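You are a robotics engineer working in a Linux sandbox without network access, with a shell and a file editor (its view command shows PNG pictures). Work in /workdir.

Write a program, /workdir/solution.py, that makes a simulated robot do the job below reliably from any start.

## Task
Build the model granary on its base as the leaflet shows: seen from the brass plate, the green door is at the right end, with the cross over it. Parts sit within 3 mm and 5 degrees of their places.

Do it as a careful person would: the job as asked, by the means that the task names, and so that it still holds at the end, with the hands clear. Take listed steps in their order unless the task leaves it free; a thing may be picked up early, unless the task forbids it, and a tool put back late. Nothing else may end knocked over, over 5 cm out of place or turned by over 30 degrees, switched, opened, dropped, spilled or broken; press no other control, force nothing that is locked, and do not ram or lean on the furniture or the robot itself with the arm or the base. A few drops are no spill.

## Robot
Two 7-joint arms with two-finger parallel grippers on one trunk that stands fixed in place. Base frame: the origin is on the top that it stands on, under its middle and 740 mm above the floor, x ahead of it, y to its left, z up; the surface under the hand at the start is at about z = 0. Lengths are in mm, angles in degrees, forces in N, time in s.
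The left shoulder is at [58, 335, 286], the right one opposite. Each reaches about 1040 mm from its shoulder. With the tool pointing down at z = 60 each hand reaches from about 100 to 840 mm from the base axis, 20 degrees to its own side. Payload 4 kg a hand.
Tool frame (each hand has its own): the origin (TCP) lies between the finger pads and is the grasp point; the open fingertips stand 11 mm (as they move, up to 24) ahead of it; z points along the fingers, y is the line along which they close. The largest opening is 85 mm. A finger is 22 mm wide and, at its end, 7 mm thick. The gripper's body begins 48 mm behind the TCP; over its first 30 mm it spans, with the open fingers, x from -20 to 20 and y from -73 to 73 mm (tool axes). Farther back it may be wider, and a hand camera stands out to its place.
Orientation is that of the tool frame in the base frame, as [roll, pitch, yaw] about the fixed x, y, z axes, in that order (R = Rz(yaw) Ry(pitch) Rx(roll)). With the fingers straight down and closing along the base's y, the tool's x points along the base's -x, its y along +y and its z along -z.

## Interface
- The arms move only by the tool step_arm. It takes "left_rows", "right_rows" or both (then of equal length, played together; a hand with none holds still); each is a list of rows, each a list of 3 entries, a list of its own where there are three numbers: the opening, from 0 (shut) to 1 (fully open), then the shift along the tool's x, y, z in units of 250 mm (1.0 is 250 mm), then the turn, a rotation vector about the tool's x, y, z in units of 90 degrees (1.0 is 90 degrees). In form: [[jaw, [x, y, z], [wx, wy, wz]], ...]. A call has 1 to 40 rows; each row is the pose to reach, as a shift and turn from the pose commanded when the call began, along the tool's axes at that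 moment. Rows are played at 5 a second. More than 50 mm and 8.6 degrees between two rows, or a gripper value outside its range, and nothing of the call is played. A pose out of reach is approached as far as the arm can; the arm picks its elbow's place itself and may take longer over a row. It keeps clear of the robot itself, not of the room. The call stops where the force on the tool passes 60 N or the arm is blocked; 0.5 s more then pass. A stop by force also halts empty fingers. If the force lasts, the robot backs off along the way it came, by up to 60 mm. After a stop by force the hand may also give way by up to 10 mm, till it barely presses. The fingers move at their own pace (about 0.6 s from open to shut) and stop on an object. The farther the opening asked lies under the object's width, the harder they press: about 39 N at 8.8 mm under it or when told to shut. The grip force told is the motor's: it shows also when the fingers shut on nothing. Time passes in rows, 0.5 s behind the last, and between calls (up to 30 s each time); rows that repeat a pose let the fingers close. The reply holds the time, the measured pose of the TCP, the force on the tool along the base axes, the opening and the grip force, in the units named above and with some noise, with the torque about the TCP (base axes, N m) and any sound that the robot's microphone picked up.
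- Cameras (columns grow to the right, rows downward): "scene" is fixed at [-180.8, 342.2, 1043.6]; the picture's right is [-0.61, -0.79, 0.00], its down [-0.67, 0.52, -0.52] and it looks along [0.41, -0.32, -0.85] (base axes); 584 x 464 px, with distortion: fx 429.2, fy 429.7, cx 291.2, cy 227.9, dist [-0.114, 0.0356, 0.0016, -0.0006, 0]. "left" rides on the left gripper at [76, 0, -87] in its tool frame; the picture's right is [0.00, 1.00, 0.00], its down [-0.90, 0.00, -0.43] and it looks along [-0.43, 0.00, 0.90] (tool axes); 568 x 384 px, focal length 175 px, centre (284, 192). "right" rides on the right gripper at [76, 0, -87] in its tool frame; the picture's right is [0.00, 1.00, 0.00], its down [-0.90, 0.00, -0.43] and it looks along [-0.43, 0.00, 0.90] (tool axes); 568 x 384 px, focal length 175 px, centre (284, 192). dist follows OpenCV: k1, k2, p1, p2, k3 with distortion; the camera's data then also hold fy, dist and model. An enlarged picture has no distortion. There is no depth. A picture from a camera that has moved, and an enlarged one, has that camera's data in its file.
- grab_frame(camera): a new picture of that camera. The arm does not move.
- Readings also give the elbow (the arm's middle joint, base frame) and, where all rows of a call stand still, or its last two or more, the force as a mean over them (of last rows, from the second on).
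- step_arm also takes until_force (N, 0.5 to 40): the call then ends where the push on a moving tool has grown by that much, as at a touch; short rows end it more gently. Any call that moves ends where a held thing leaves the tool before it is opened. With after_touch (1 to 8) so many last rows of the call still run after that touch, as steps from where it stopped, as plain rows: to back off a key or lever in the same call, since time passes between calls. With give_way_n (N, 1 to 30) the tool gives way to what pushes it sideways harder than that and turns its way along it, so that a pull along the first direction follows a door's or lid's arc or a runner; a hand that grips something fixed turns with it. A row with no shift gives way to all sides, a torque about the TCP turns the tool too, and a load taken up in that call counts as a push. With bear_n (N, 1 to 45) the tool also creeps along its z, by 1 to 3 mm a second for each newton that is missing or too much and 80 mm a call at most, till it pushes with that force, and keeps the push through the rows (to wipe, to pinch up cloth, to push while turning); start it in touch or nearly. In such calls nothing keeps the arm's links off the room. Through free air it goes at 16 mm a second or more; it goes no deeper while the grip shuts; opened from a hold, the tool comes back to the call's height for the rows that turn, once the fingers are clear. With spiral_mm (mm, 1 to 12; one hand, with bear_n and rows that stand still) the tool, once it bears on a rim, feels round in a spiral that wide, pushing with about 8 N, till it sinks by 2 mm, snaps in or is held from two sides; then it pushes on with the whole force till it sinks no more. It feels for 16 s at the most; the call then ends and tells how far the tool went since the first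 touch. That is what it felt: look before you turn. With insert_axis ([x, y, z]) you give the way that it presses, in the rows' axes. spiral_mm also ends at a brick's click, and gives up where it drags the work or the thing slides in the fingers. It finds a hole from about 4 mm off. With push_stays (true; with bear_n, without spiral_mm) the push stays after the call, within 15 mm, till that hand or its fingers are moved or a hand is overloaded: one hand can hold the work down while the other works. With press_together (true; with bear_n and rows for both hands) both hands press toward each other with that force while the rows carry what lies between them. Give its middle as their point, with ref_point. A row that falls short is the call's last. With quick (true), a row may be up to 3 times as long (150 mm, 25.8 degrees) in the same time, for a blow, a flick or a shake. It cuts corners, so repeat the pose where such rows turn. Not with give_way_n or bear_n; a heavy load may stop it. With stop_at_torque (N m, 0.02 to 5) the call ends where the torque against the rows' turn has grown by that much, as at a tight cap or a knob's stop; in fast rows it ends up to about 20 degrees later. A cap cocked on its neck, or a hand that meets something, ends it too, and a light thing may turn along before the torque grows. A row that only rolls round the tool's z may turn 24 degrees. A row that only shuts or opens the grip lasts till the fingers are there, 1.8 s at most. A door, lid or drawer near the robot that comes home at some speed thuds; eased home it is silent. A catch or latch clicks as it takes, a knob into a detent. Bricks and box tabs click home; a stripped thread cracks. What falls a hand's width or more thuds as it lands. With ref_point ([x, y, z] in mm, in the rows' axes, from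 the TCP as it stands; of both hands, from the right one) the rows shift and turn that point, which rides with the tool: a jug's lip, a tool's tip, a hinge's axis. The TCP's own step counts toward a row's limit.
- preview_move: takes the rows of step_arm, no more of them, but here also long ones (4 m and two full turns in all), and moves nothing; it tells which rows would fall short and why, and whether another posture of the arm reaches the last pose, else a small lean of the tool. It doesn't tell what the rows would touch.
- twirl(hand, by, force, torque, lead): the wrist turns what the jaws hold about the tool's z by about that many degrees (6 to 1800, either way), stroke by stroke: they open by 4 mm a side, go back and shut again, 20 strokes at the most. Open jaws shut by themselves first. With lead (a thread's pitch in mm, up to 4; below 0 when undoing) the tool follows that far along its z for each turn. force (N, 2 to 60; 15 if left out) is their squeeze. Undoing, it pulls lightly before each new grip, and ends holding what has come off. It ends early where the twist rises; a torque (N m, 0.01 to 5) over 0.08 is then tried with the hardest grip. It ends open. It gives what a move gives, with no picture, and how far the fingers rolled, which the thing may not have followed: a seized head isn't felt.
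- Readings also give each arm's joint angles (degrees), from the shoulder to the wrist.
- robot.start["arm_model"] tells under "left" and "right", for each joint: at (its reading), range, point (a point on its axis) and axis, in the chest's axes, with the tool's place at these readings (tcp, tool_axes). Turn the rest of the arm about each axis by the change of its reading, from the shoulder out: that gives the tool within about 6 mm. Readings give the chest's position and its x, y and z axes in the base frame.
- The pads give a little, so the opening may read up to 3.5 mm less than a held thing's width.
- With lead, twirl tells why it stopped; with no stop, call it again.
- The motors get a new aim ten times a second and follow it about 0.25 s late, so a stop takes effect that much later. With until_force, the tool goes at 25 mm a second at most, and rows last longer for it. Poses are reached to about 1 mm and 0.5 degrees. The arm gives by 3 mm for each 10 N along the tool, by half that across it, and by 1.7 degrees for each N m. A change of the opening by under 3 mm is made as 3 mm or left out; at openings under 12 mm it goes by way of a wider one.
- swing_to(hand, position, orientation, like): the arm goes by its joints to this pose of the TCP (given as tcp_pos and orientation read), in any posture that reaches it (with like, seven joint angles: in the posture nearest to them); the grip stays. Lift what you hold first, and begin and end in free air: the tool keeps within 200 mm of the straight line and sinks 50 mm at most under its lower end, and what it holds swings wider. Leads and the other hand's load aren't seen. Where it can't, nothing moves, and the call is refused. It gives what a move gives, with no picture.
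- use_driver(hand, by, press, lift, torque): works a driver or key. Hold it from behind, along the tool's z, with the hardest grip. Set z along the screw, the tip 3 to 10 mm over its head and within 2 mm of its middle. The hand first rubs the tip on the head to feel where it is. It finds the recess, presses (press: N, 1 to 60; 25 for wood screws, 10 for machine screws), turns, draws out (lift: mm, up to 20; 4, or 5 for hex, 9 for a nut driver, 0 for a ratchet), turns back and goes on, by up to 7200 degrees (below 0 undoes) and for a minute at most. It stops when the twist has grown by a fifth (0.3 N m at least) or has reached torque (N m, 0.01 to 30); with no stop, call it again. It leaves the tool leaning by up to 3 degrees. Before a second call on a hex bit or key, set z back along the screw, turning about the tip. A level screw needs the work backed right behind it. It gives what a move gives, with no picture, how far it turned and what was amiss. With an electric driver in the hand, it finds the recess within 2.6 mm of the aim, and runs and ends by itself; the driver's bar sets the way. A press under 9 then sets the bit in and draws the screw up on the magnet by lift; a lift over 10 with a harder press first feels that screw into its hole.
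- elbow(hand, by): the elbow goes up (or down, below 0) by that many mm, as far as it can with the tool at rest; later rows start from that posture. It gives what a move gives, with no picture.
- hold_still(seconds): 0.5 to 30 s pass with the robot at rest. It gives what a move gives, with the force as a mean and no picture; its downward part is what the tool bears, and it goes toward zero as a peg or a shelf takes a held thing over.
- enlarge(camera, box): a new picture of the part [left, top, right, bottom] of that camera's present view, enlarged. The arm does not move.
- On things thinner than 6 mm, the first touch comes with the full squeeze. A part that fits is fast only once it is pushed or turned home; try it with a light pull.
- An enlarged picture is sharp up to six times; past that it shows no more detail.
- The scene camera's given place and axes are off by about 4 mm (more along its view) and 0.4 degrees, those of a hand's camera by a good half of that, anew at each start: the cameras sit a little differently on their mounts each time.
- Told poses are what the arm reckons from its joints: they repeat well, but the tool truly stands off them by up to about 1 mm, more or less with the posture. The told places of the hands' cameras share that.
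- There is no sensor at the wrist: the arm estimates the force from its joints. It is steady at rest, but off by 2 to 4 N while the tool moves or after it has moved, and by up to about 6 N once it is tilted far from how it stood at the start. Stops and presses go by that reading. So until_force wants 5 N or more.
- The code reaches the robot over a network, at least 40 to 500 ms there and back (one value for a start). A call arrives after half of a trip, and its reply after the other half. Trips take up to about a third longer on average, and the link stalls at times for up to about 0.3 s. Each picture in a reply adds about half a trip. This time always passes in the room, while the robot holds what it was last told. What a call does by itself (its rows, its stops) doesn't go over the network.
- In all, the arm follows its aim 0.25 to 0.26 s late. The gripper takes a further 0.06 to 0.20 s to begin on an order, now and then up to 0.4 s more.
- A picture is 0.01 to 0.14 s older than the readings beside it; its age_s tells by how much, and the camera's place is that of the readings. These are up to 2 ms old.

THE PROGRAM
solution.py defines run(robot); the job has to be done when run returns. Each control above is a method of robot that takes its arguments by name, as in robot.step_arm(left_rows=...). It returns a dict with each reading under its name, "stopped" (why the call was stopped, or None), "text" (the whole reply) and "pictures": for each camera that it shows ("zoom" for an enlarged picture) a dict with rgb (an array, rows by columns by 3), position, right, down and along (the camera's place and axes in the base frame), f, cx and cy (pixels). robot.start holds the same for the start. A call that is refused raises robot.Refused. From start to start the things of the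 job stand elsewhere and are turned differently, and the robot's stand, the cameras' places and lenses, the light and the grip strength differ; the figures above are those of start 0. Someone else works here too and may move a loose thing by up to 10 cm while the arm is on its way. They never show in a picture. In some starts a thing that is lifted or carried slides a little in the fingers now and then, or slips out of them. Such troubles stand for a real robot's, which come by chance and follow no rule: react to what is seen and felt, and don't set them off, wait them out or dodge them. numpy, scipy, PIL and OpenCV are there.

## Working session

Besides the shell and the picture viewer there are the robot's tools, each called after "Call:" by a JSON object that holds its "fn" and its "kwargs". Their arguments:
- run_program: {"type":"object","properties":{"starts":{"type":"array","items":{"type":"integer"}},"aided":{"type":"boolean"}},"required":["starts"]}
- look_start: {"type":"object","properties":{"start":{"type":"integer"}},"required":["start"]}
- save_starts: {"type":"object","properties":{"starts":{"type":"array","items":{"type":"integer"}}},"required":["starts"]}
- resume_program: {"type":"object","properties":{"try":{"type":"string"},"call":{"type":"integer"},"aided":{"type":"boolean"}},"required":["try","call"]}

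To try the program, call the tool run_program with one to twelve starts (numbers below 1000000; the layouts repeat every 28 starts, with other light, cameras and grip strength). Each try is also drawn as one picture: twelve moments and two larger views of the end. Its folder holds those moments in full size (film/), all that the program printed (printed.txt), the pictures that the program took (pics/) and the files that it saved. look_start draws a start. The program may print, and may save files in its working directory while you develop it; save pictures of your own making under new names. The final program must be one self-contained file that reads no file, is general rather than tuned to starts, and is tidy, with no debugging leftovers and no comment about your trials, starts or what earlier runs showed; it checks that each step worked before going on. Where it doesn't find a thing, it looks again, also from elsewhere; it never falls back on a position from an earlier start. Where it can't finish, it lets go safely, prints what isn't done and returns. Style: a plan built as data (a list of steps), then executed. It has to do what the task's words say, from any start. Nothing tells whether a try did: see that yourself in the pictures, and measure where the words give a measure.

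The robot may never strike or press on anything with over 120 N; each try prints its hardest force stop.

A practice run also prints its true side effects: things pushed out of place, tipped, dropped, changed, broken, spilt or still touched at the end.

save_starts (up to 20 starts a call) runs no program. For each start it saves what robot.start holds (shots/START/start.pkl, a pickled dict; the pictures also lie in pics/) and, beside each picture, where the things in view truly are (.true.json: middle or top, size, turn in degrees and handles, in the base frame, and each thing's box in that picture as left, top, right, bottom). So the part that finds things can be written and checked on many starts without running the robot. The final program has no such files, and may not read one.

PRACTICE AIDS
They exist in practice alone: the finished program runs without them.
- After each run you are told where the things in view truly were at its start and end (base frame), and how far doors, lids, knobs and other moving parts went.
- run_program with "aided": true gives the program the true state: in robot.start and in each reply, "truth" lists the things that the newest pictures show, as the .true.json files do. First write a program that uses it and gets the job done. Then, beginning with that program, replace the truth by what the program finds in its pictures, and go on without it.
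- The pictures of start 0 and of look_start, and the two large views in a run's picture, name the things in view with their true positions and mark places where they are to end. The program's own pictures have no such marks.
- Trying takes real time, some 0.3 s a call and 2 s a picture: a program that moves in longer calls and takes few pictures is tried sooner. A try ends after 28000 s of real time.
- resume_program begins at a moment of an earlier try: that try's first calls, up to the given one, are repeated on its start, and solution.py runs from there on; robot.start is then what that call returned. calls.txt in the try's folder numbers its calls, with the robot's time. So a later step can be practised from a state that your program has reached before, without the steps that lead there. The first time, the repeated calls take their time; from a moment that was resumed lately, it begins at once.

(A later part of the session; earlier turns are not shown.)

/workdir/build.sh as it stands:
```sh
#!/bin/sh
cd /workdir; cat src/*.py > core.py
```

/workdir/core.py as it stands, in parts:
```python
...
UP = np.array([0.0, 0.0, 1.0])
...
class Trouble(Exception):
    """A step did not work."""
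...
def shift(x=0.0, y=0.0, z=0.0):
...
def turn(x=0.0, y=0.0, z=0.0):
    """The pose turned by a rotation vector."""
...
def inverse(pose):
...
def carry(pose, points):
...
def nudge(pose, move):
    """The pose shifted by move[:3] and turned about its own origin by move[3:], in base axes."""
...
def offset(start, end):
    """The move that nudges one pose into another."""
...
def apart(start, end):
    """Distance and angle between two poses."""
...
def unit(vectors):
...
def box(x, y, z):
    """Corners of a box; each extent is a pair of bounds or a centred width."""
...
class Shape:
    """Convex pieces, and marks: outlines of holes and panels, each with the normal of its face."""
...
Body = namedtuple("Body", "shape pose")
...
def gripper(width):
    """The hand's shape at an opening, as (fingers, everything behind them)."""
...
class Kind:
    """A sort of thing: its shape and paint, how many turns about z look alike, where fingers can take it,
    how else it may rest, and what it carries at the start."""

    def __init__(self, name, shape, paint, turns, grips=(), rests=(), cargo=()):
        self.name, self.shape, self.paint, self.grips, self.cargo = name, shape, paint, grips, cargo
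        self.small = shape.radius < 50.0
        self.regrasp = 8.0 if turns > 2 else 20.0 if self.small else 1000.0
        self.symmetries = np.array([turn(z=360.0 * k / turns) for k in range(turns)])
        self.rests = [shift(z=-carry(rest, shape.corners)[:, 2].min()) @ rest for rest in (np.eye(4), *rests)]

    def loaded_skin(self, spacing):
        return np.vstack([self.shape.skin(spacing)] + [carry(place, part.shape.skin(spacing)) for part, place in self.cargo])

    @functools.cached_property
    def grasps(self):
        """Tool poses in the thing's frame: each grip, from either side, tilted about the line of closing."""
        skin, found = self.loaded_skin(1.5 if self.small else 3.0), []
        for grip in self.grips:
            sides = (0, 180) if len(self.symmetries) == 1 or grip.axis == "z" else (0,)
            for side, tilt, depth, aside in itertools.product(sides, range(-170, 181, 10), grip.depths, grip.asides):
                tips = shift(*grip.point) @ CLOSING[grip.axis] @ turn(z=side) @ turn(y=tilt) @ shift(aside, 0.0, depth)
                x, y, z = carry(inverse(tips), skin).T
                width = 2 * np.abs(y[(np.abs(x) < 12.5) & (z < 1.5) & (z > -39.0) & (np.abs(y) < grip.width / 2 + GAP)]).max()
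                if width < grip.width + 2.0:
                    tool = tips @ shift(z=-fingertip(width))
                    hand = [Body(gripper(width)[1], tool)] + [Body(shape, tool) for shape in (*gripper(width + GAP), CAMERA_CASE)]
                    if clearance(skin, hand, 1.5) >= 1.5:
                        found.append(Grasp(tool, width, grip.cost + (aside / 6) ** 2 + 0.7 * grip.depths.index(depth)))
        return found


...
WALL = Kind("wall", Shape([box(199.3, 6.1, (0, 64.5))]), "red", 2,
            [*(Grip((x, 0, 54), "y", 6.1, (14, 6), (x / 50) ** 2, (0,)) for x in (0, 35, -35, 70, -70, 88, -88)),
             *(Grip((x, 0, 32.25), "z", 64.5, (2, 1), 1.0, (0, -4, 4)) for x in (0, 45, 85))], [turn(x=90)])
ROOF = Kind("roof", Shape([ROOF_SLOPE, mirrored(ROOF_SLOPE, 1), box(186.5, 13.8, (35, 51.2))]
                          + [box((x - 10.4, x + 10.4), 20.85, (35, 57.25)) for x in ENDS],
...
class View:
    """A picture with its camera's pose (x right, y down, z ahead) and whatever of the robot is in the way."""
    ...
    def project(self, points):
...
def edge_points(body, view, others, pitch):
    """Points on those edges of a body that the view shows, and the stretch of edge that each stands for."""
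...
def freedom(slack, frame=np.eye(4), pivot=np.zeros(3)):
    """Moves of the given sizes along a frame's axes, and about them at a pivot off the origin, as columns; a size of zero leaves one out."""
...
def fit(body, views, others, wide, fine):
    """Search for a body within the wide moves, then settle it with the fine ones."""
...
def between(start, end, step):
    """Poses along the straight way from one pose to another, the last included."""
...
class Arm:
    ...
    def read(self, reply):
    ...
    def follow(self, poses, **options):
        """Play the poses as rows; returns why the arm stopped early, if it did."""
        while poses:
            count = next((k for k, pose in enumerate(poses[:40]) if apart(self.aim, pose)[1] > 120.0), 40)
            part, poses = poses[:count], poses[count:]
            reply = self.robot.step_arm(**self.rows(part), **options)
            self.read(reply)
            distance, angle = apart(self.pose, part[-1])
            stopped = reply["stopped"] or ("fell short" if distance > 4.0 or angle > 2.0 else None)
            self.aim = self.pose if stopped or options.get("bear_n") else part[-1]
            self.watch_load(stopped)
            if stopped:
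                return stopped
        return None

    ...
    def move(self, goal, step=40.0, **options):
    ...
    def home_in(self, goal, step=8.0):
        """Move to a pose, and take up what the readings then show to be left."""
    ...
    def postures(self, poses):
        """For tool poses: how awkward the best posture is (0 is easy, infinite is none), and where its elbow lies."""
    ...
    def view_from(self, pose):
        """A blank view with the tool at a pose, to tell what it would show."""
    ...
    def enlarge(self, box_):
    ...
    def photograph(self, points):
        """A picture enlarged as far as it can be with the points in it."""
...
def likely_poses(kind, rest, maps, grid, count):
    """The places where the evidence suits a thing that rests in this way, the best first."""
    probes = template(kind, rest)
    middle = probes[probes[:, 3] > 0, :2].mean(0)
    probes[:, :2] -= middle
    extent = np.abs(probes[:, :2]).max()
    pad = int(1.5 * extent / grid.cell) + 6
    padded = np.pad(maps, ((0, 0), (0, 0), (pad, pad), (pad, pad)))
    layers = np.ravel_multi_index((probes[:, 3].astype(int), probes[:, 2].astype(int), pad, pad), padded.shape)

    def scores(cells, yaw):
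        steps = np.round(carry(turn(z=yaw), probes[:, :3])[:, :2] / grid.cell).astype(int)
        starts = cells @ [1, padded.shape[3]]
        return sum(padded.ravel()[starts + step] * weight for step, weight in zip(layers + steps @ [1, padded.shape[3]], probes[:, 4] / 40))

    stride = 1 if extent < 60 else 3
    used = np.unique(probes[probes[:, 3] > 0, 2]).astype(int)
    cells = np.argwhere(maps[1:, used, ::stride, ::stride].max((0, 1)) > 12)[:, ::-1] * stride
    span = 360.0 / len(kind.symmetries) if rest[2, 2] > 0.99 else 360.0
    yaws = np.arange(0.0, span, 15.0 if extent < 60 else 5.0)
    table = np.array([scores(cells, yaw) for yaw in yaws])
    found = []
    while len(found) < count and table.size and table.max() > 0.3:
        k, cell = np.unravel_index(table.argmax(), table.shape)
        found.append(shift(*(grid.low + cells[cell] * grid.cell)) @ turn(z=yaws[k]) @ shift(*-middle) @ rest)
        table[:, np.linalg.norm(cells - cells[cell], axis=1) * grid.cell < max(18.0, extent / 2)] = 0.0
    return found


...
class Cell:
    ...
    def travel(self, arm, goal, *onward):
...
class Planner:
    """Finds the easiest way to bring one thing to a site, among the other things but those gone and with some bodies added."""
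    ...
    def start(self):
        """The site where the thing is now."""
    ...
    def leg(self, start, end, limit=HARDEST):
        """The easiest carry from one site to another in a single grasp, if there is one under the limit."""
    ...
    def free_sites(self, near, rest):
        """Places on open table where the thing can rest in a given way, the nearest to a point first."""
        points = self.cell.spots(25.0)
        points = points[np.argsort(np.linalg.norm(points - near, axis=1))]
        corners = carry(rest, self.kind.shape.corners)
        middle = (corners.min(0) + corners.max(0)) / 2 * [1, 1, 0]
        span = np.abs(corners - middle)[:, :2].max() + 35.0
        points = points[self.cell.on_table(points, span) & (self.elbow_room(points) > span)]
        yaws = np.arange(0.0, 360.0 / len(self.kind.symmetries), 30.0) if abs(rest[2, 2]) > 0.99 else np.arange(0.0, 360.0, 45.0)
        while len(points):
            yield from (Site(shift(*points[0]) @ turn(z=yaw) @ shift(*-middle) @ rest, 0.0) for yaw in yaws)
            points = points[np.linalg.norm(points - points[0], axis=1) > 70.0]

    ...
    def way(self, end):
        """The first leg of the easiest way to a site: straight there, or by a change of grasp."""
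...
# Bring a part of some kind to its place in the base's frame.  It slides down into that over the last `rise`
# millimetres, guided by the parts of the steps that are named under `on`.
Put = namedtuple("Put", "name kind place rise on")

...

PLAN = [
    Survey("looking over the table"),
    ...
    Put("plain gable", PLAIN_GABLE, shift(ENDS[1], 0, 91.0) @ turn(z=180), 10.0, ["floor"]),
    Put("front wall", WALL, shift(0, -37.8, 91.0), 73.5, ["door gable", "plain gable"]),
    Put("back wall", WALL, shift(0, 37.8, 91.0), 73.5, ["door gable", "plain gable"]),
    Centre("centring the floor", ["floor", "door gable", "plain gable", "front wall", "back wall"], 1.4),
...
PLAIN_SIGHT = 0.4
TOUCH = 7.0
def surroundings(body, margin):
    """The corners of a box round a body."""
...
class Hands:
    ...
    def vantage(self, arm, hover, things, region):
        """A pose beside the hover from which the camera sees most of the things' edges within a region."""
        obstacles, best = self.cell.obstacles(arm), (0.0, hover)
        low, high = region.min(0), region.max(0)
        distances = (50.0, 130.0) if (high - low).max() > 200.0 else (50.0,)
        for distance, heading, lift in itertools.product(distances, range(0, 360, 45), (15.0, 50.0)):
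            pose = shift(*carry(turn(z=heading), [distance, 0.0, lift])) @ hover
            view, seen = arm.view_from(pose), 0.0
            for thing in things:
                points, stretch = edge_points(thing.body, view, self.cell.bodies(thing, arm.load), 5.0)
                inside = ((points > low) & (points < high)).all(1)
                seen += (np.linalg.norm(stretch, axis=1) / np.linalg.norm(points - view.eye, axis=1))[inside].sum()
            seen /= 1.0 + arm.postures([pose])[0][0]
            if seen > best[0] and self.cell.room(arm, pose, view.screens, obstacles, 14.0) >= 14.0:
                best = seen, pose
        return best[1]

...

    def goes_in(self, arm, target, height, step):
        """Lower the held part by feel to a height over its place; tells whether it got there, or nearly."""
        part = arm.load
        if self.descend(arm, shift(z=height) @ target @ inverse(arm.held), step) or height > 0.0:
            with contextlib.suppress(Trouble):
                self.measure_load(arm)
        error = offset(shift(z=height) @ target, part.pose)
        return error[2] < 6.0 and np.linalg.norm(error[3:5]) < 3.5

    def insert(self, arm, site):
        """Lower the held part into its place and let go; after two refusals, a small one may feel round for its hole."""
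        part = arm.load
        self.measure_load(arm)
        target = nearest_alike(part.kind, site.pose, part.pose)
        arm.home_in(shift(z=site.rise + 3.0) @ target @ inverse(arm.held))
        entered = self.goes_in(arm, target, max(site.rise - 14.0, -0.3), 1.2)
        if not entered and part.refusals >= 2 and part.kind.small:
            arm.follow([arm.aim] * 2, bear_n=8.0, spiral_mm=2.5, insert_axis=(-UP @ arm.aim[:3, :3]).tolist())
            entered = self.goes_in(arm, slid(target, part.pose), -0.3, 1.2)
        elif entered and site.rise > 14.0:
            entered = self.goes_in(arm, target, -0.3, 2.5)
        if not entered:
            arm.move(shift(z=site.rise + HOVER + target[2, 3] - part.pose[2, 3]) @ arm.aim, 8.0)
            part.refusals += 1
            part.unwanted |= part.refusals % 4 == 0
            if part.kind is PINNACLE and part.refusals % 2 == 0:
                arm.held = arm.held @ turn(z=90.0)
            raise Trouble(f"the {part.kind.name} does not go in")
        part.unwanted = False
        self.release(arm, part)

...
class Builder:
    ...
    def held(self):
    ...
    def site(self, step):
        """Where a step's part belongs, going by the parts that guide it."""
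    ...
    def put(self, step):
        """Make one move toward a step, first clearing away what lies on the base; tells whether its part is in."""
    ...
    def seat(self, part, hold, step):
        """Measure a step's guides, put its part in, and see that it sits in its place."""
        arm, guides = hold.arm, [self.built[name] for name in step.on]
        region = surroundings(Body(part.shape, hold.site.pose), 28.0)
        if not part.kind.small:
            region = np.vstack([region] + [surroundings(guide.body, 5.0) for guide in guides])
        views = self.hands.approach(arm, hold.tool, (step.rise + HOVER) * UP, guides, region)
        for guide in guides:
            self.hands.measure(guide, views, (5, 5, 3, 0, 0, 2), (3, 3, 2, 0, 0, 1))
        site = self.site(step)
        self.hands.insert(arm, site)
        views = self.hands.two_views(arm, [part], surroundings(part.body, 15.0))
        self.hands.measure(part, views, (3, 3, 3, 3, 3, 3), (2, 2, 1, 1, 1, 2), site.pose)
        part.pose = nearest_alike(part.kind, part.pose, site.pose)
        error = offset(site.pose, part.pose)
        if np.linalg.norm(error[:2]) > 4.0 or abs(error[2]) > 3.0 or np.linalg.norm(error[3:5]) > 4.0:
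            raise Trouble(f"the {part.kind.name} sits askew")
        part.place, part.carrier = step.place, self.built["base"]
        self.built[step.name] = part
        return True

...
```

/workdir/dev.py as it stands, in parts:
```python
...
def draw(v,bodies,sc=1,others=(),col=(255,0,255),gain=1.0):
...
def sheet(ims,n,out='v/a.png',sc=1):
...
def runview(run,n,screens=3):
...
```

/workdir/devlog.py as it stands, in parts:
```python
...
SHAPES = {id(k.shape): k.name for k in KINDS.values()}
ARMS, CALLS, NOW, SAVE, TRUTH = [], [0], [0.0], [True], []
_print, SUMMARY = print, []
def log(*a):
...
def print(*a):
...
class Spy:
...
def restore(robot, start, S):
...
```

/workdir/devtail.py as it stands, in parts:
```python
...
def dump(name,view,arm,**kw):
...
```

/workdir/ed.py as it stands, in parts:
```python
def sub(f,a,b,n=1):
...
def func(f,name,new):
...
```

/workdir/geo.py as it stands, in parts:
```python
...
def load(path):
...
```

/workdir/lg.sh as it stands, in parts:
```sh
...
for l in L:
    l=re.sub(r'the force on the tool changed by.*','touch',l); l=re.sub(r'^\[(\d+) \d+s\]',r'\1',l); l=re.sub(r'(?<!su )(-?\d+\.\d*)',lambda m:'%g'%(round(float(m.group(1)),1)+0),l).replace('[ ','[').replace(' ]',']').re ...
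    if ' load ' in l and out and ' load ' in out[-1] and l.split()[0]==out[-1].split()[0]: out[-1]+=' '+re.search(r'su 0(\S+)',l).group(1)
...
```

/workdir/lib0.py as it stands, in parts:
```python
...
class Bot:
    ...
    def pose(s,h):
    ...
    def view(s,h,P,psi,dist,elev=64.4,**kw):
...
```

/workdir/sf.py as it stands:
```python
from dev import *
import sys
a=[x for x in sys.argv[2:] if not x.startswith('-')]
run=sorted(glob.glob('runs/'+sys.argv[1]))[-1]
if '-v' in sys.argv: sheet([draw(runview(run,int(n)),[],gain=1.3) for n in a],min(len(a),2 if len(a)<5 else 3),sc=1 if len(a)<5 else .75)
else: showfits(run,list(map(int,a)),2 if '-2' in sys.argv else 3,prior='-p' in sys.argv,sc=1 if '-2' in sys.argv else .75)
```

View /workdir/v/a.png

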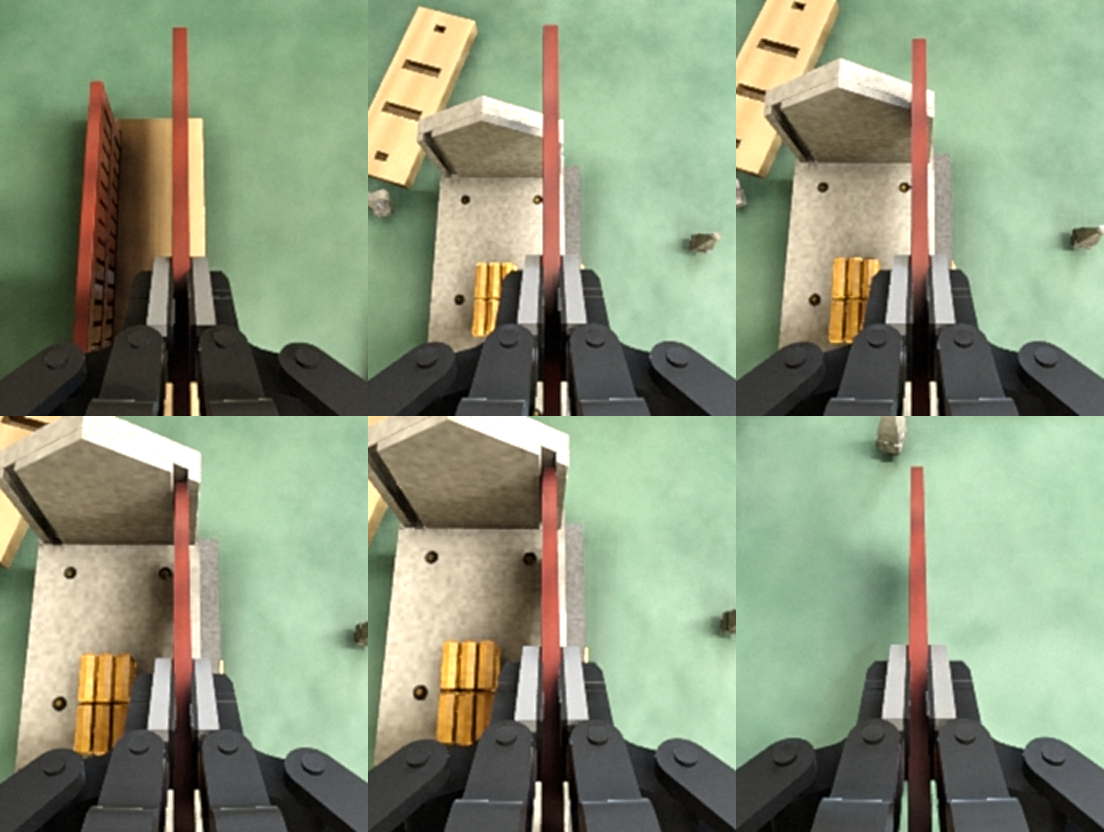

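```bash
cd /workdir; awk '/^#760 /,/^#765 /' runs/023_start27/replies.txt | grep -v '^right\|^chest\|joint\|elbow\|enlarge' | cut -c1-330;  awk '/^#814 /,/^#815 /' runs/023_start27/replies.txt | grep -v '^right\|^chest\|joint\|elbow\|enlarge' | cut -c1-330; ./lg.sh 023_start27 815 850 | cut -c1-120 | head; export OMP_NUM_THREADS=1; python sf.py 023_start27 283 300 -2
```

```text
#760 step_arm {'left_rows': 1} time: 1023.0
left_tcp_pos: [579.1, -118.1, 234.6]
left_orientation: [179.9, -39.9, -7.8]
left_ft_force: [2.1, -1.9, -1.6]
left_ft_torque: [0.37, -0.02, 0.26]
left_gripper_width: 6.1
left_finger_force: 35.5
#761 step_arm {'left_rows': 15, 'until_force': 7.0} time: 1026.7
left_tcp_pos: [579.7, -118.4, 220.8]
left_orientation: [179.5, -40.0, -7.5]
left_ft_force: [2.4, -1.2, 2.3]
left_ft_torque: [0.44, 0.3, 0.16]
left_gripper_width: 6.1
left_finger_force: 35.1
#763 step_arm {'left_rows': 20, 'until_force': 7.0} time: 1030.8
left_tcp_pos: [579.6, -118.5, 190.1]
left_orientation: [179.6, -40.2, -7.6]
left_ft_force: [2.1, -1.9, -0.6]
left_ft_torque: [0.48, -0.05, -0.08]
left_gripper_width: 6.1
left_finger_force: 35.6
stopped in row 15 (left hand): the force on the tool changed by as much as was asked; the commanded pose now lies on the row's line, as far along as the tool got
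#765 step_arm {'left_rows': 10} time: 1034.0
#814 step_arm {'left_rows': 6, 'until_force': 7.0} time: 1103.8
left_tcp_pos: [449.8, -286.2, 99.5]
left_orientation: [175.5, -41.1, 3.2]
left_ft_force: [0.8, -2.3, 0.1]
left_ft_torque: [0.38, -0.1, 0.12]
left_gripper_width: 6.1
left_finger_force: 35.4
stopped in row 6 (left hand): the force on the tool changed by as much as was asked; the commanded pose now lies on the row's line, as far along as the tool got
#815 step_arm {'left_rows': 1} time: 1104.8
816 pick wall [460.4 -286.8 0] right cost 0 tilt 0 width 6.1 rise 0 exit [0 0 1]
828 fit#355 measure wall [-1.5 -2.3 0.6 0 0 -1.6] su 0.83 n 205
830 home_in err [-0.4 -0.1 0.8 0.2 -0.1 -0.1]
831 descend short 0 err [-0.1 1.2 0 0.2 -0.1 -0.1] F [-0.5 2.1 0]
832 jaw -3.9 -> 6.1 36N F [-0.7 1.9 -0.1]
835 fit#356 load wall [0 0 -0.1 0 0 -0.1] su 0.86 n 71 .72 .53 .86 .83
841 fit#361 measure door gable [-0.6 0.3 0.7 0 0 0.5] su 0.80 n 303
841 fit#362 measure plain gable [-0.8 1 -0.1 0 0 0.3] su 0.62 n 154
842 fit#363 load wall [0.1 0.1 -0.2 -0.1 0 0] su 0.87 n 69 .77 .59 .88 .88
845 home_in err [-0.2 0 0.1 -0.3 -0.1 0.1]
```

View /workdir/v/a.png

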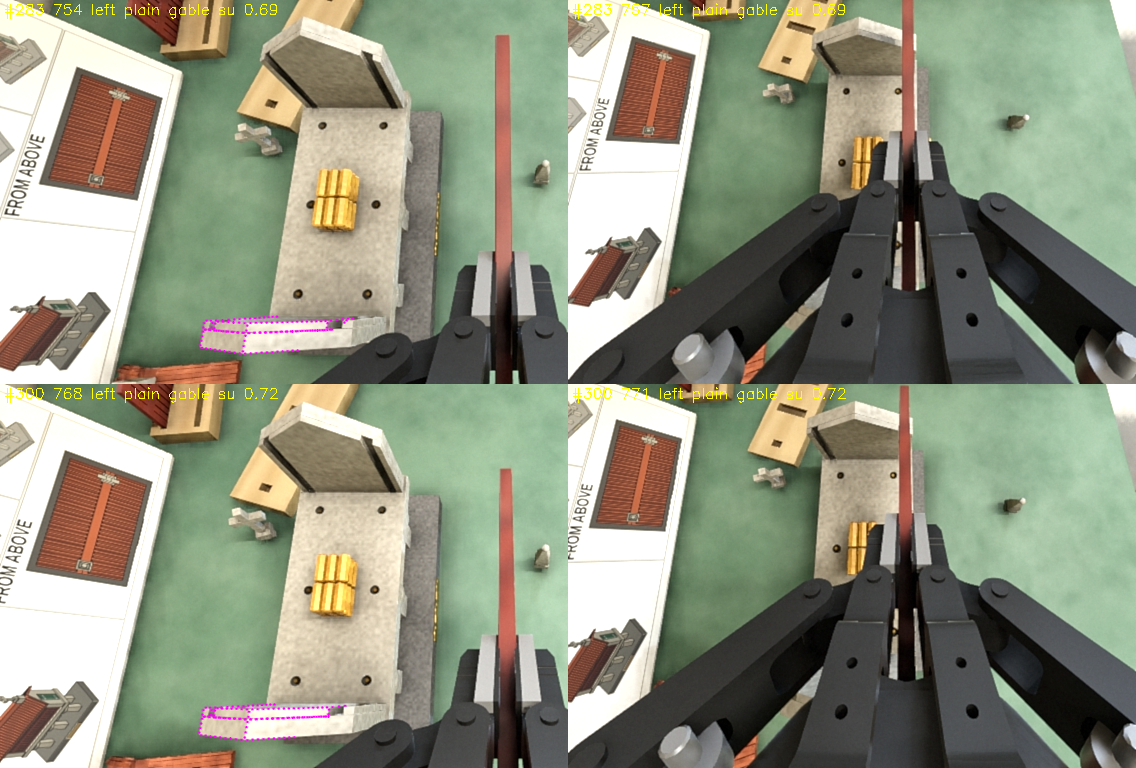

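```bash
cd /workdir; export OMP_NUM_THREADS=1; cat > /tmp/p.py <<'E'
import sys; sys.path.insert(0,'/workdir')
from ed import *
sub('c','''    """A sort of thing: its shape and paint, how many turns about z look alike, where fingers can take it,
    how else it may rest, and what it carries at the start."""

    def __init__(self, name, shape, paint, turns, grips=(), rests=(), cargo=()):
        self.name, self.shape, self.paint, self.grips, self.cargo = name, shape, paint, grips, cargo
''','''    """A sort of thing: its shape and paint, how many turns about z look alike, where fingers can take it,
    how else it may rest, what it carries at the start, and any flips that leave it as it was."""

    def __init__(self, name, shape, paint, turns, grips=(), rests=(), cargo=(), flips=()):
        self.name, self.shape, self.paint, self.turns, self.grips, self.cargo = name, shape, paint, turns, grips, cargo
''')
sub('c','np.array([turn(z=360.0 * k / turns) for k in range(turns)])','np.array([turn(z=360.0 * k / turns) @ flip for flip in (np.eye(4), *flips) for k in range(turns)])')
sub('c','if len(self.symmetries) == 1 or','if self.turns == 1 or')
sub('c','''for x in (0, 45, 85))], [turn(x=90)])''','''for x in (0, 45, 85))], [turn(x=90)], flips=[shift(z=64.5) @ turn(x=180)])''')
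sub('g','360.0 / len(kind.symmetries)','360.0 / kind.turns')
sub('i','360.0 / len(self.kind.symmetries)','360.0 / self.kind.turns')
sub('f','''            stopped = reply["stopped"] or ("fell short" if distance > 4.0 or angle > 2.0 else None)
            self.aim = self.pose if stopped or options.get("bear_n") else part[-1]
''','''            stopped = reply["stopped"] or ("fell short" if distance > 4.0 + 0.02 * apart(self.aim, self.pose)[0] or angle > 2.0 else None)
            self.aim = self.pose if stopped or distance > 4.0 or options.get("bear_n") else part[-1]
''')
sub('j','''# millimetres, guided by the parts of the steps that are named under `on`.
Put = namedtuple("Put", "name kind place rise on")''','''# millimetres, guided by the parts of the steps that are named under `on`, and is led in by way of any `vias`.
Put = namedtuple("Put", "name kind place rise on vias", defaults=[()])''')
sub('j','''PLAN = [''','''# A groove's inner lip is the higher one: a wall passes well outside it, and leans on it to pass the outer lip.
PAST_LIPS = [(0, -1.9, 76.5), (0, -1.9, 72.3), (0, 0.8, 67.7), (0, 0.8, 63.0)]

PLAN = [''')
sub('j','''    Put("front wall", WALL, shift(0, -37.8, 91.0), 73.5, ["door gable", "plain gable"]),
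    Put("back wall", WALL, shift(0, 37.8, 91.0), 73.5, ["door gable", "plain gable"]),''','''    Put("front wall", WALL, shift(0, -37.8, 91.0), 73.5, ["door gable", "plain gable"], PAST_LIPS),
    Put("back wall", WALL, shift(0, 37.8, 91.0) @ turn(z=180), 73.5, ["door gable", "plain gable"], PAST_LIPS),''')
func('k','descend','''
    def descend(self, arm, tool, step, vias=()):
        """Go to a pose by feel, straight or by way of others; returns how far short of it a touch ended the move."""
        path = [pose for leg in itertools.pairwise([arm.aim, *vias, tool]) for pose in between(*leg, step)]
        return apart(arm.pose, tool)[0] if arm.follow(path, until_force=TOUCH) else 0.0
''')
sub('k','def goes_in(self, arm, target, height, step):','def goes_in(self, arm, target, height, step, vias=()):')
sub('k','inverse(arm.held), step) or height','inverse(arm.held), step, vias) or height')
sub('k','def insert(self, arm, site):','def insert(self, arm, site, vias):')
sub('k','''        arm.home_in(shift(z=site.rise + 3.0) @ target @ inverse(arm.held))
        entered = self.goes_in(arm, target, max(site.rise - 14.0, -0.3), 1.2)
''','''        first, *vias = (shift(*site.pose[:3, :3] @ via) @ target @ inverse(arm.held) for via in vias or [(site.rise + 3.0) * UP])
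        arm.home_in(first)
        entered = self.goes_in(arm, target, max(site.rise - 14.0, -0.3), 1.2, vias)
''')
sub('l','self.hands.insert(arm, site)','self.hands.insert(arm, site, step.vias)')
sub('k','''                seen += (np.linalg.norm(stretch, axis=1) / np.linalg.norm(points - view.eye, axis=1))[inside].sum()
            seen /= 1.0 + arm.postures([pose])[0][0]''','''                seen += np.sqrt((np.linalg.norm(stretch, axis=1) / np.linalg.norm(points - view.eye, axis=1))[inside].sum())
            seen /= np.sqrt(1.0 + arm.postures([pose])[0][0])''')
E
python /tmp/p.py; sh build.sh; cat > t53.py <<'E'
from dev import *
import collections
C=collections.defaultdict(list)
for run in glob.glob('runs/023*'):
    F=pickle.load(open(run+'/fits.pkl','rb'))
    for f in F:
        if f['who']=='measure': C[f['kind']].append(f['support'])
    L=open(run+'/log.txt').read().split('\n')
    for l in L:
        if ' measure ' in l and int(l.split()[-1])<45: print(run[5:],l.split()[0],l.split('measure')[1].split('moved')[0],l.split()[-3:],end='; ')
print()
for k,v in C.items(): print(k,len(v),np.percentile(v,[0,2,10,50]).round(2))
E
python t53.py; grep -h 'pick wall' runs/023*/log.txt | sed 's/.*cost/cost/' | cut -c1-40 | sort | uniq -c | sort -rn | head -30
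```

```text
023_start7 [413  base  ['0.79', 'n', '33']; 023_start21 [821  plain gable  ['0.78', 'n', '17']; 023_start24 [851  plain gable  ['0.69', 'n', '37']; 023_start24 [967  base  ['0.00', 'n', '0']; 023_start22 [507  base  ['0.61', 'n', '29']; 023_start13 [539  base  ['0.00', 'n', '0']; 
pillar 302 [0.54 0.59 0.66 0.74]
base 117 [0.   0.39 0.62 0.73]
capstone 218 [0.45 0.58 0.67 0.77]
floor 74 [0.65 0.67 0.71 0.79]
door gable 77 [0.43 0.52 0.57 0.68]
plain gable 76 [0.55 0.58 0.62 0.69]
wall 73 [0.68 0.73 0.76 0.84]
roof 73 [0.44 0.55 0.62 0.76]
cross 35 [0.5  0.5  0.55 0.63]
pinnacle 34 [0.51 0.52 0.56 0.66]
gable rack 4 [0.79 0.8  0.82 0.87]
     12 cost 0.0 tilt 0 width 6.1 rise 12 exit [
      2 cost 0.2 tilt 20 width 6.1 rise 12 exit 
      2 cost 0.0 tilt 0 width 6.1 rise 0 exit [0
      1 cost 2.1 tilt 40 width 6.1 rise 12 exit 
      1 cost 1.5 tilt 40 width 6.1 rise 12 exit 
      1 cost 1.5 tilt 30 width 6.1 rise 12 exit 
      1 cost 1.2 tilt 40 width 6.1 rise 12 exit 
      1 cost 1.0 tilt 0 width 6.1 rise 12 exit [
      1 cost 0.8 tilt 0 width 6.1 rise 12 exit [
      1 cost 0.6 tilt 0 width 6.1 rise 12 exit [
      1 cost 0.4 tilt 10 width 6.1 rise 12 exit 
      1 cost 0.4 tilt 0 width 6.1 rise 12 exit [
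      1 cost 0.3 tilt 0 width 6.1 rise 12 exit [
      1 cost 0.1 tilt 10 width 6.1 rise 12 exit 
```

```bash
cd /workdir; cat emb.py mk.sh e11.py | cut -c1-220; ls runs/023_start27/states | grep wall; ls runs/023_start20/states | grep wall; sed -n '748,753p' runs/023_start27/calls.txt | cut -c1-150
```

```text
import sys,pickle,zlib,base64
print('LAY =',{int(n):base64.b64encode(zlib.compress(pickle.dumps(pickle.load(open(f'/workdir/lay/{n}.pkl','rb'))['state']))) for n in sys.argv[1:]})
#!/bin/bash
cat "$@" > solution.py
def both(robot,cell,goals,preview=False):
    L=[between(a.aim,g,40.0) for a,g in zip(cell.arms,goals)]; n=max(map(len,L)); rows={}
    for a,l in zip(cell.arms,L): rows.update(a.rows(l+l[-1:]*(n-len(l))))
    if preview: return robot.preview_move(**rows)['text'][:200]
    r=robot.step_arm(**rows)
    for a in cell.arms: a.read(r); a.aim=a.pose
    return r['stopped'],[l[:200] for l in r['text'].split('\n') if not l.startswith(('left_','right_','chest','time'))]
def run(robot):
    c=Cell(robot); L,R=c.arms
    for a in c.arms:
        s=a.polar_now(); h=a.raised(s,335.); a.follow(a.arc(s,h)+a.arc(h,h*[1,1,1,0,0,0])); j=a.joints; a.untwist(); _print('untwist',j,a.joints,offset(a.aim,a.pose))
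    for a in c.arms: c.follow_route(a,c.rests[a],[]); a.untwist()
    P=shift(430,0,330)
    for name,tl,tr,wl,wr in (('facing',turn(x=-90)@DOWN@turn(z=180),turn(x=90)@DOWN@turn(z=90),42,55),('perp',DOWN@turn(z=180),turn(x=90)@DOWN@turn(z=180),16,40),('vee',turn(x=-35)@DOWN@turn(z=90),turn(x=35)@DOWN@turn(z=
        L.set_jaw(wl); R.set_jaw(wr)
        for a,t in ((L,tl),(R,tr)):
            ok=c.follow_route(a,P@t@shift(z=-110),[]); _print(name,a.name,ok,a.joints)
        for d in (80,60,45,35,28,22,16):
            G=[P@tl@shift(z=-d),P@tr@shift(z=-d)]
            B=[[Body(s,g) for s in (*gripper(w),CAMERA_CASE)] for g,w in zip(G,(wl,wr))]
            gap=clearance(np.vstack([carry(b.pose,b.shape.skin(3.0)) for b in B[0]]),B[1],200)
            if gap<5: break
            _print(' ',d,'gap %.0f'%gap,both(robot,c,G,True)); _print('    ',both(robot,c,G),[offset(g,a.pose)[:3] for g,a in zip(G,c.arms)],L.force)
        robot.grab_frame(camera='scene')
        both(robot,c,[P@tl@shift(z=-130),P@tr@shift(z=-130)])
        for a in c.arms: c.follow_route(a,c.rests[a],[]); a.untwist()
0735_front_wall.pkl
0750_front_wall.pkl
0765_front_wall.pkl
0779_front_wall.pkl
0796_front_wall.pkl
0810_front_wall.pkl
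0816_front_wall.pkl
0835_front_wall.pkl
0854_back_wall.pkl
0878_back_wall.pkl
0605_front_wall.pkl
0622_front_wall.pkl
0641_back_wall.pkl
0657_back_wall.pkl
748 1008.3 s step_arm
749 1009.4 s step_arm
750 1009.5 s enlarge
751 1010.2 s preview_move
752 1014.1 s step_arm
753 1017.0 s step_arm
```

```bash
cd /workdir; export OMP_NUM_THREADS=1; cat > res.py <<'E'
"res.py RUN CALL tail.py : solution.py that goes on from a saved state (for resume_program)"
import sys,glob,pickle,zlib,base64,cv2
run='/workdir/runs/'+sys.argv[1]; st=pickle.load(open(run+'/start.pkl','rb')); st.pop('truth',None)
for p in st['pictures'].values(): p['rgb']=cv2.imencode('.jpg',p['rgb'])[1]
S=pickle.load(open(sorted(glob.glob(run+'/states/%04d_*'%int(sys.argv[2])))[0],'rb'))
blob=base64.b64encode(zlib.compress(pickle.dumps((st,S))))
open('/workdir/solution.py','w').write(open('/workdir/core.py').read()+open('/workdir/devlog.py').read()+'''
def resumed(robot):
    st,S=pickle.loads(zlib.decompress(base64.b64decode(%r)))
    for p in st['pictures'].values(): p['rgb']=cv2.imdecode(p['rgb'],-1)
    pickle.dump(st,open('start.pkl','wb'))
    return restore(Spy(robot),st,S)
'''%blob+''.join(open(f).read() for f in sys.argv[3:]))
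E
cat > e13.py <<'E'
def shots(arm,tag):
    ns=[]
    for box_ in ([0,0,568,384],[236.7,0,331.3,64],[236.7,50,331.3,114],[236.7,100,331.3,164]):
        arm.enlarge(box_); ns.append(CALLS[0])
    r=arm.robot; sc=View(r.start['pictures']['scene']); u=sc.project(carry(arm.pose@arm.held,WALL.shape.centre))
    p=r.enlarge(camera='scene',box=[u[0]-63,u[1]-50,u[0]+63,u[1]+50])['pictures']['zoom']; pickle.dump(p,open('scene%d.pkl'%ns[0],'wb'))
    _print(tag,ns[0],'z %.1f'%arm.pose[2,3])
def run(robot):
    b=resumed(robot); c=b.cell; step=PLAN[b.done]; part,=b.held(); site=b.site(step); leg=Planner(c,part).way(site); arm=leg.put.arm
    shots(arm,'picked')
    T=leg.put.tool; c.travel(arm,shift(z=95)@T); shots(arm,'hover')
    near=site.pose[:3,0]*np.sign(site.pose[:3,0]@-T[:3,0])
    for sign,d in ((1,4),(1,8),(1,15),(-1,0),(-1,6),(-1,12)):
        arm.home_in(shift(*5*sign*near)@shift(z=95)@T); t0=np.array(arm.robot.last[arm.name+'_ft_torque']); f0=arm.force
        s=b.hands.descend(arm,shift(*5*sign*near)@shift(z=73.3-d)@T,1.2)
        _print(sign,d,'short %.1f'%s,'at %.1f'%(arm.pose[2,3]-T[2,3]-73.3),(np.array(arm.robot.last[arm.name+'_ft_torque'])-t0)@T[:3,:3],arm.force-f0)
        arm.move(shift(z=95)@T,8.); shots(arm,'after')
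E
python res.py 023_start27 750 e13.py
```

```text
(no output)
```

Call:
{"fn": "resume_program", "kwargs": {"try": "023_start27", "call": 750, "aided": true}}

```text
start 27: the program ran to its end; ended at 1076 s after 62 calls; force stops 0; side effects: hg wall1 is still touched; picture: runs/024_start27/film.png
truly, at the start (base frame, mm): granary base middle [595.0, -81.0, 11.0], turned -8.0 degrees; granary pillar middle [411.0, 25.0, 39.0], turned 117.0 degrees; pillar capstone middle [143.0, -242.0, 6.0], turned -35.0 degrees; granary pillar middle [273.0, 42.0, 39.0], turned -30.0 degrees; pillar capstone middle [167.0, 175.0, 6.0], turned -113.0 degrees; granary pillar middle [343.0, 43.0, 39.0], turned 47.0 degrees; pillar capstone middle [326.0, -204.0, 6.0], turned -80.0 degrees; granary pillar middle [607.0, 38.0, 39.0], turned 95.0 degrees; pillar capstone middle [218.0, -1.0, 6.0], turned -96.0 degrees; granary pillar middle [517.0, -256.0, 39.0], turned -106.0 degrees; pillar capstone middle [613.0, 107.0, 6.0], turned 26.0 degrees; granary pillar middle [399.0, -22.0, 39.0], turned 133.0 degrees; pillar capstone middle [98.0, 98.0, 6.0], turned 105.0 degrees; granary floor middle [905.0, -321.0, 19.0], turned 69.0 degrees; door gable middle [846.0, -1.0, 59.0], turned 179.0 degrees; plain gable middle [902.0, -2.0, 59.0], turned -1.0 degrees
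truly, at the end (base frame, mm): granary base middle [595.0, -81.0, 11.0], turned -8.0 degrees; granary pillar middle [600.0, -51.0, 50.0], turned 82.0 degrees; pillar capstone middle [669.0, -120.0, 73.0], turned -148.0 degrees; granary pillar middle [676.0, -62.0, 50.0], turned -98.0 degrees; granary pillar middle [669.0, -120.0, 50.0], turned -98.0 degrees; pillar capstone middle [513.0, -99.0, 73.0], turned -47.0 degrees; granary pillar middle [522.0, -40.0, 50.0], turned 82.0 degrees; pillar capstone middle [591.0, -110.0, 73.0], turned -29.0 degrees; granary pillar middle [591.0, -110.0, 50.0], turned -8.0 degrees; pillar capstone middle [522.0, -40.0, 73.0], turned -163.0 degrees; granary pillar middle [514.0, -99.0, 50.0], turned -8.0 degrees; granary floor middle [595.0, -81.0, 97.0], turned 172.0 degrees; door gable middle [698.0, -96.0, 133.0], turned -8.0 degrees; plain gable middle [492.0, -66.0, 133.0], turned 172.0 degrees; roof cross middle [705.0, 36.0, 30.0], turned 9.0 degrees; roof pinnacle middle [624.0, -275.0, 27.0], turned 164.0 degrees
picked 751 z 108.5
hover 759 z 253.5
1 4 short 0.0 at -1.6 [ 0.08 -0.31 -0.1 ] [ 0.7 -0.4  3.7]
after 768 z 252.4
1 8 short 0.0 at -6.0 [-0.19 -0.26 -0.38] [ 0.5 -0.3  4.6]
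after 776 z 252.9
1 15 short 0.0 at -12.4 [ 0.56 -0.12 -0.08] [-1.2 -2.4  4.5]
after 784 z 252.5
-1 0 short 0.0 at -0.6 [-0.01 -0.13 -0.1 ] [ 0.7 -0.3  1.5]
after 792 z 252.8
-1 6 short 0.0 at -6.3 [ 0.21 -0.02  0.03] [ 1.  -0.7  0.8]
after 800 z 252.7
-1 12 short 0.0 at -12.1 [-0.02  0.05  0.05] [ 0.  -0.4  0.7]
after 808 z 252.7
```

```bash
cd /workdir; export OMP_NUM_THREADS=1; cat > t54.py <<'E'
from dev import *
run='runs/024_start27'; ims=[]
for n in (751,759,768,776,784,792,800,808):
    V=[runview(run,n+k,2) for k in range(4)]; T=V[0].tool; P=T@V[0].d['load'][1]
    piv=carry(T,[0,0,14])-P[:3,3]; slide=np.r_[UP,0,0,0]
    wide=np.column_stack([5*slide,freedom((1,.7,0,0,15,0),T,piv)]); fine=np.column_stack([3*slide,freedom((.5,.5,.3,.5,3,.5),T,piv)])
    f=fit(Body(WALL.shape,P),V,[],wide,fine); f=fit(Body(WALL.shape,f.pose),V,[],None,fine)
    sv=View(pickle.load(open(f'{run}/scene{n}.pkl','rb')),screens=[Body(s,T) for s in gripper(6)])
    g=fit(Body(WALL.shape,f.pose),[sv],[],freedom((8,8,8,0,4,0),T,piv),freedom((5,5,5,.2,4,.2),T,piv))
    c=lambda p: (carry(p@inverse(P),P[:3,3]+piv)-P[:3,3]-piv)@P[:3,:3]
    print(n,'shift at pads',c(f.pose),'turn',offset(P,f.pose)[3:]@T[:3,:3],'su %.2f'%f.support,f.count,'scene pitch %.1f su %.2f'%(offset(P,g.pose)[3:]@T[:3,1],g.support))
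    if n in (759,784): ims+=[draw(v,[Body(WALL.shape,f.pose)],gain=1.4) for v in (V[1],V[3])]+[cv2.resize(draw(sv,[Body(WALL.shape,g.pose)]),(568,384))]
sheet(ims,3,sc=.7)
E
python t54.py
```

```text
751 shift at pads [-0.03 -0.31 -2.89] turn [ 0.12 -1.05 -0.08] su 0.87 228 scene pitch -0.2 su 0.92
759 shift at pads [-0.02 -0.39 -1.85] turn [ 0.14 -1.78 -0.08] su 0.84 239 scene pitch -0.5 su 0.81
768 shift at pads [-0.03 -0.23 -3.01] turn [ 0.16 -1.79 -0.13] su 0.84 225 scene pitch -1.5 su 0.82
776 shift at pads [-0.02 -0.45 -3.06] turn [ 0.18 -3.42 -0.1 ] su 0.83 229 scene pitch -3.5 su 0.82
784 shift at pads [-0.04 -0.3  -4.48] turn [ 0.2  -6.06 -0.13] su 0.86 199 scene pitch -7.2 su 0.83
792 shift at pads [-0.05 -0.28 -4.62] turn [ 0.14 -6.17 -0.08] su 0.87 199 scene pitch -7.2 su 0.84
800 shift at pads [-0.04 -0.39 -4.49] turn [ 0.15 -6.01 -0.07] su 0.85 207 scene pitch -7.2 su 0.83
808 shift at pads [-0.04 -0.32 -4.67] turn [ 0.14 -5.97 -0.07] su 0.86 199 scene pitch -7.1 su 0.84
```

View /workdir/v/a.png

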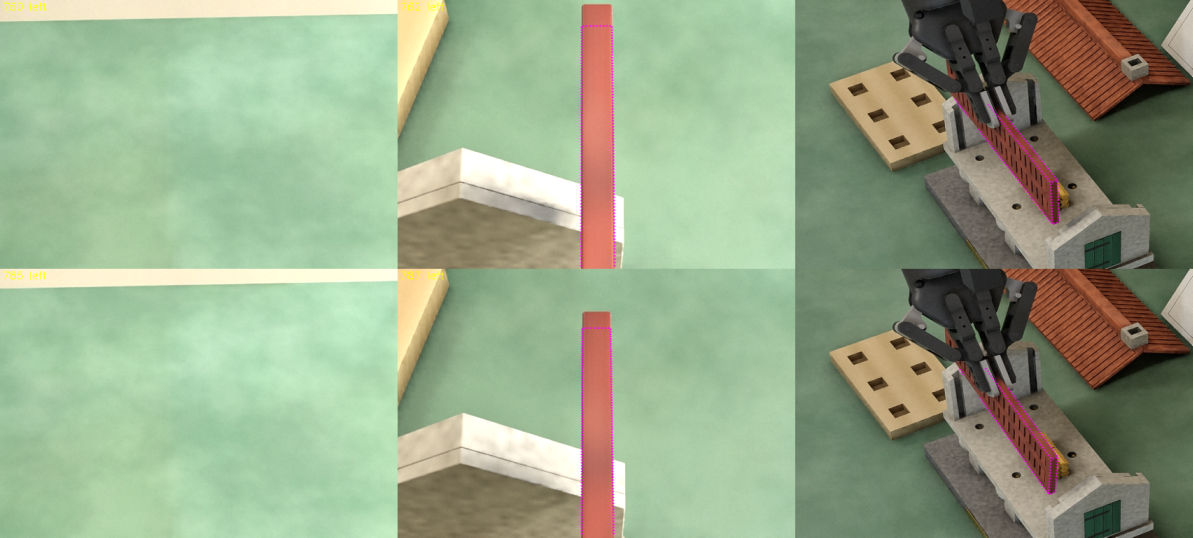

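```bash
cd /workdir; export OMP_NUM_THREADS=1; cat > /tmp/p.py <<'E'
import sys; sys.path.insert(0,'/workdir')
from ed import *
sub('c','''ROOF = Kind("roof"''','''# A wall seen edge-on, the short edges at its ends repeated to count as much as the long ones.
WALL_EDGE = Shape([box(199.3, 6.0, (0, 64.5))], [(np.array([[x, -3, z], [x, 3, z]]), UP if z else -UP) for x in (-99.65, 99.65) for z in (0, 64.5)] * 7)
ROOF = Kind("roof"''')
func('k','measure_load','''
    def sight_whole(self, arm, slide):
        """Fit the held part in one picture: it may well have slid down, but it seldom turns."""
        body = Body(arm.load.shape, arm.pose @ arm.held)
        view = arm.photograph(np.vstack([surroundings(body, 6.0) - drop * slide[:3] for drop in (0.0, 8.0)]))
        view.screens = view.screens[:2]
        sliding = (np.column_stack([7 * slide, freedom((2.5, 0.7, 1, 0, 0, 0), arm.pose)]),
                   np.column_stack([2 * slide, freedom((0.5, 0.5, 0.3, 0.5, 0.15, 0.5), arm.pose)]))
        turning = freedom((2, 0.5, 2, 1, 3, 1), arm.pose)
        found = fit(body, [view], [], *sliding)
        for drop, wide, fine, lead in ((10, *sliding, 0.06), (20, *sliding, 0.1), (0, freedom((3, 1, 3, 2, 6, 2), arm.pose), turning, 0.2),
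                                       (4, freedom((9, 1.5, 9, 3, 20, 3), arm.pose), turning, 0.2)):
            other = fit(Body(body.shape, nudge(body.pose, -drop * slide)), [view], [], wide, fine)
            if other.support > found.support + (lead if found.support >= PLAIN_SIGHT else lead / 2):
                found = other
        return found, view

    def sight_edge(self, arm, slide):
        """Fit a wall that is held edge-on in close-ups, where its breadth and its end tell how it has slid and tipped."""
        pose, whole = arm.pose @ arm.held, arm.view_from(arm.pose)
        points, _ = edge_points(Body(WALL.shape, pose), whole, [], 2.0)
        points = np.array(sorted(points[whole.project(points)[:, 1] < 235], key=lambda point: whole.project(point)[1]))
        views = [arm.photograph(np.vstack([half + 6.0 * UP, half - 10.0 * UP])) for half in np.array_split(points, 2)]
        for view in views:
            view.screens = view.screens[:2]
        pads = carry(arm.pose, 14.0 * UP) - pose[:3, 3]
        wide, fine = (np.column_stack([drop * slide, freedom(slack, arm.pose, pads)])
                      for drop, slack in ((5.0, (0, 0.7, 0, 0, 4, 0)), (3.0, (0.3, 0.5, 0.3, 0.5, 1.0, 0.5))))
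        guesses = [nudge(pose, wide @ [-drop, 0, tip]) for drop, tip in ((0, 0), (2, 0), (0, 2), (0, -2))]
        fits = [fit(Body(WALL_EDGE, guess), views, [], wide, fine) for guess in guesses]
        return max(fits, key=lambda one: one.support + 0.05 * (one is fits[0])), views[0]

    def measure_load(self, arm):
        """Correct how the held part sits in the fingers; returns a picture of it."""
        part = arm.load
        slide = np.r_[unit(UP - arm.pose[2, 1] * arm.pose[:3, 1]), 0.0, 0.0, 0.0]
        found, view = (self.sight_edge if part.kind is WALL and arm.width < 10.0 else self.sight_whole)(arm, slide)
        if found.support < PLAIN_SIGHT:
            part.unwanted = True
            raise Trouble(f"the {part.kind.name} does not sit in the fingers as it should")
        arm.held, part.pose = inverse(arm.pose) @ found.pose, found.pose
        return view
''')
sub('devlog.py',"ARMS, CALLS","SHAPES[id(WALL_EDGE)] = 'wall'\nARMS, CALLS")
E
python /tmp/p.py; sh build.sh; cat > e13.py <<'E'
def shots(b,arm,tag):
    n=CALLS[0]+1
    with contextlib.suppress(Trouble): b.hands.measure_load(arm)
    T=arm.pose; P=T@H0[0]; Q=T@arm.held; piv=carry(T,[0,0,14])-P[:3,3]
    r=arm.robot; sc=View(r.start['pictures']['scene']); u=sc.project(carry(Q,WALL.shape.centre))
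    p=r.enlarge(camera='scene',box=[u[0]-63,u[1]-50,u[0]+63,u[1]+50])['pictures']['zoom']; pickle.dump(p,open('scene%d.pkl'%n,'wb'))
    g=fit(Body(WALL.shape,Q),[View(p,screens=[Body(s,T) for s in gripper(6)])]*4,[],freedom((8,8,8,0,4,0),T,piv),freedom((5,5,5,.2,4,.2),T,piv))
    _print(tag,n,'shift',(carry(Q@inverse(P),P[:3,3]+piv)-P[:3,3]-piv)@P[:3,:3],'turn',offset(P,Q)[3:]@T[:3,:3],'scene pitch %.1f su %.2f'%(offset(P,g.pose)[3:]@T[:3,1],g.support))
H0=[]
def run(robot):
    b=resumed(robot); c=b.cell; step=PLAN[b.done]; part,=b.held(); site=b.site(step); leg=Planner(c,part).way(site); arm=leg.put.arm; H0.append(arm.held)
    shots(b,arm,'picked')
    T=leg.put.tool; c.travel(arm,shift(z=95)@T); shots(b,arm,'hover')
    near=site.pose[:3,0]*np.sign(site.pose[:3,0]@-T[:3,0])
    for sign,d in ((1,5),(-1,5),(-1,14)):
        arm.home_in(shift(*5*sign*near)@shift(z=95)@T)
        s=b.hands.descend(arm,shift(*5*sign*near)@shift(z=73.3-d)@T,1.2)
        arm.move(shift(z=95)@T,8.); shots(b,arm,'after')
    for _ in range(3):
        try:
            if b.put(step): _print('in'); break
        except Trouble as e: _print(e)
E
python res.py 023_start27 750 e13.py
```

```text
(no output)
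```

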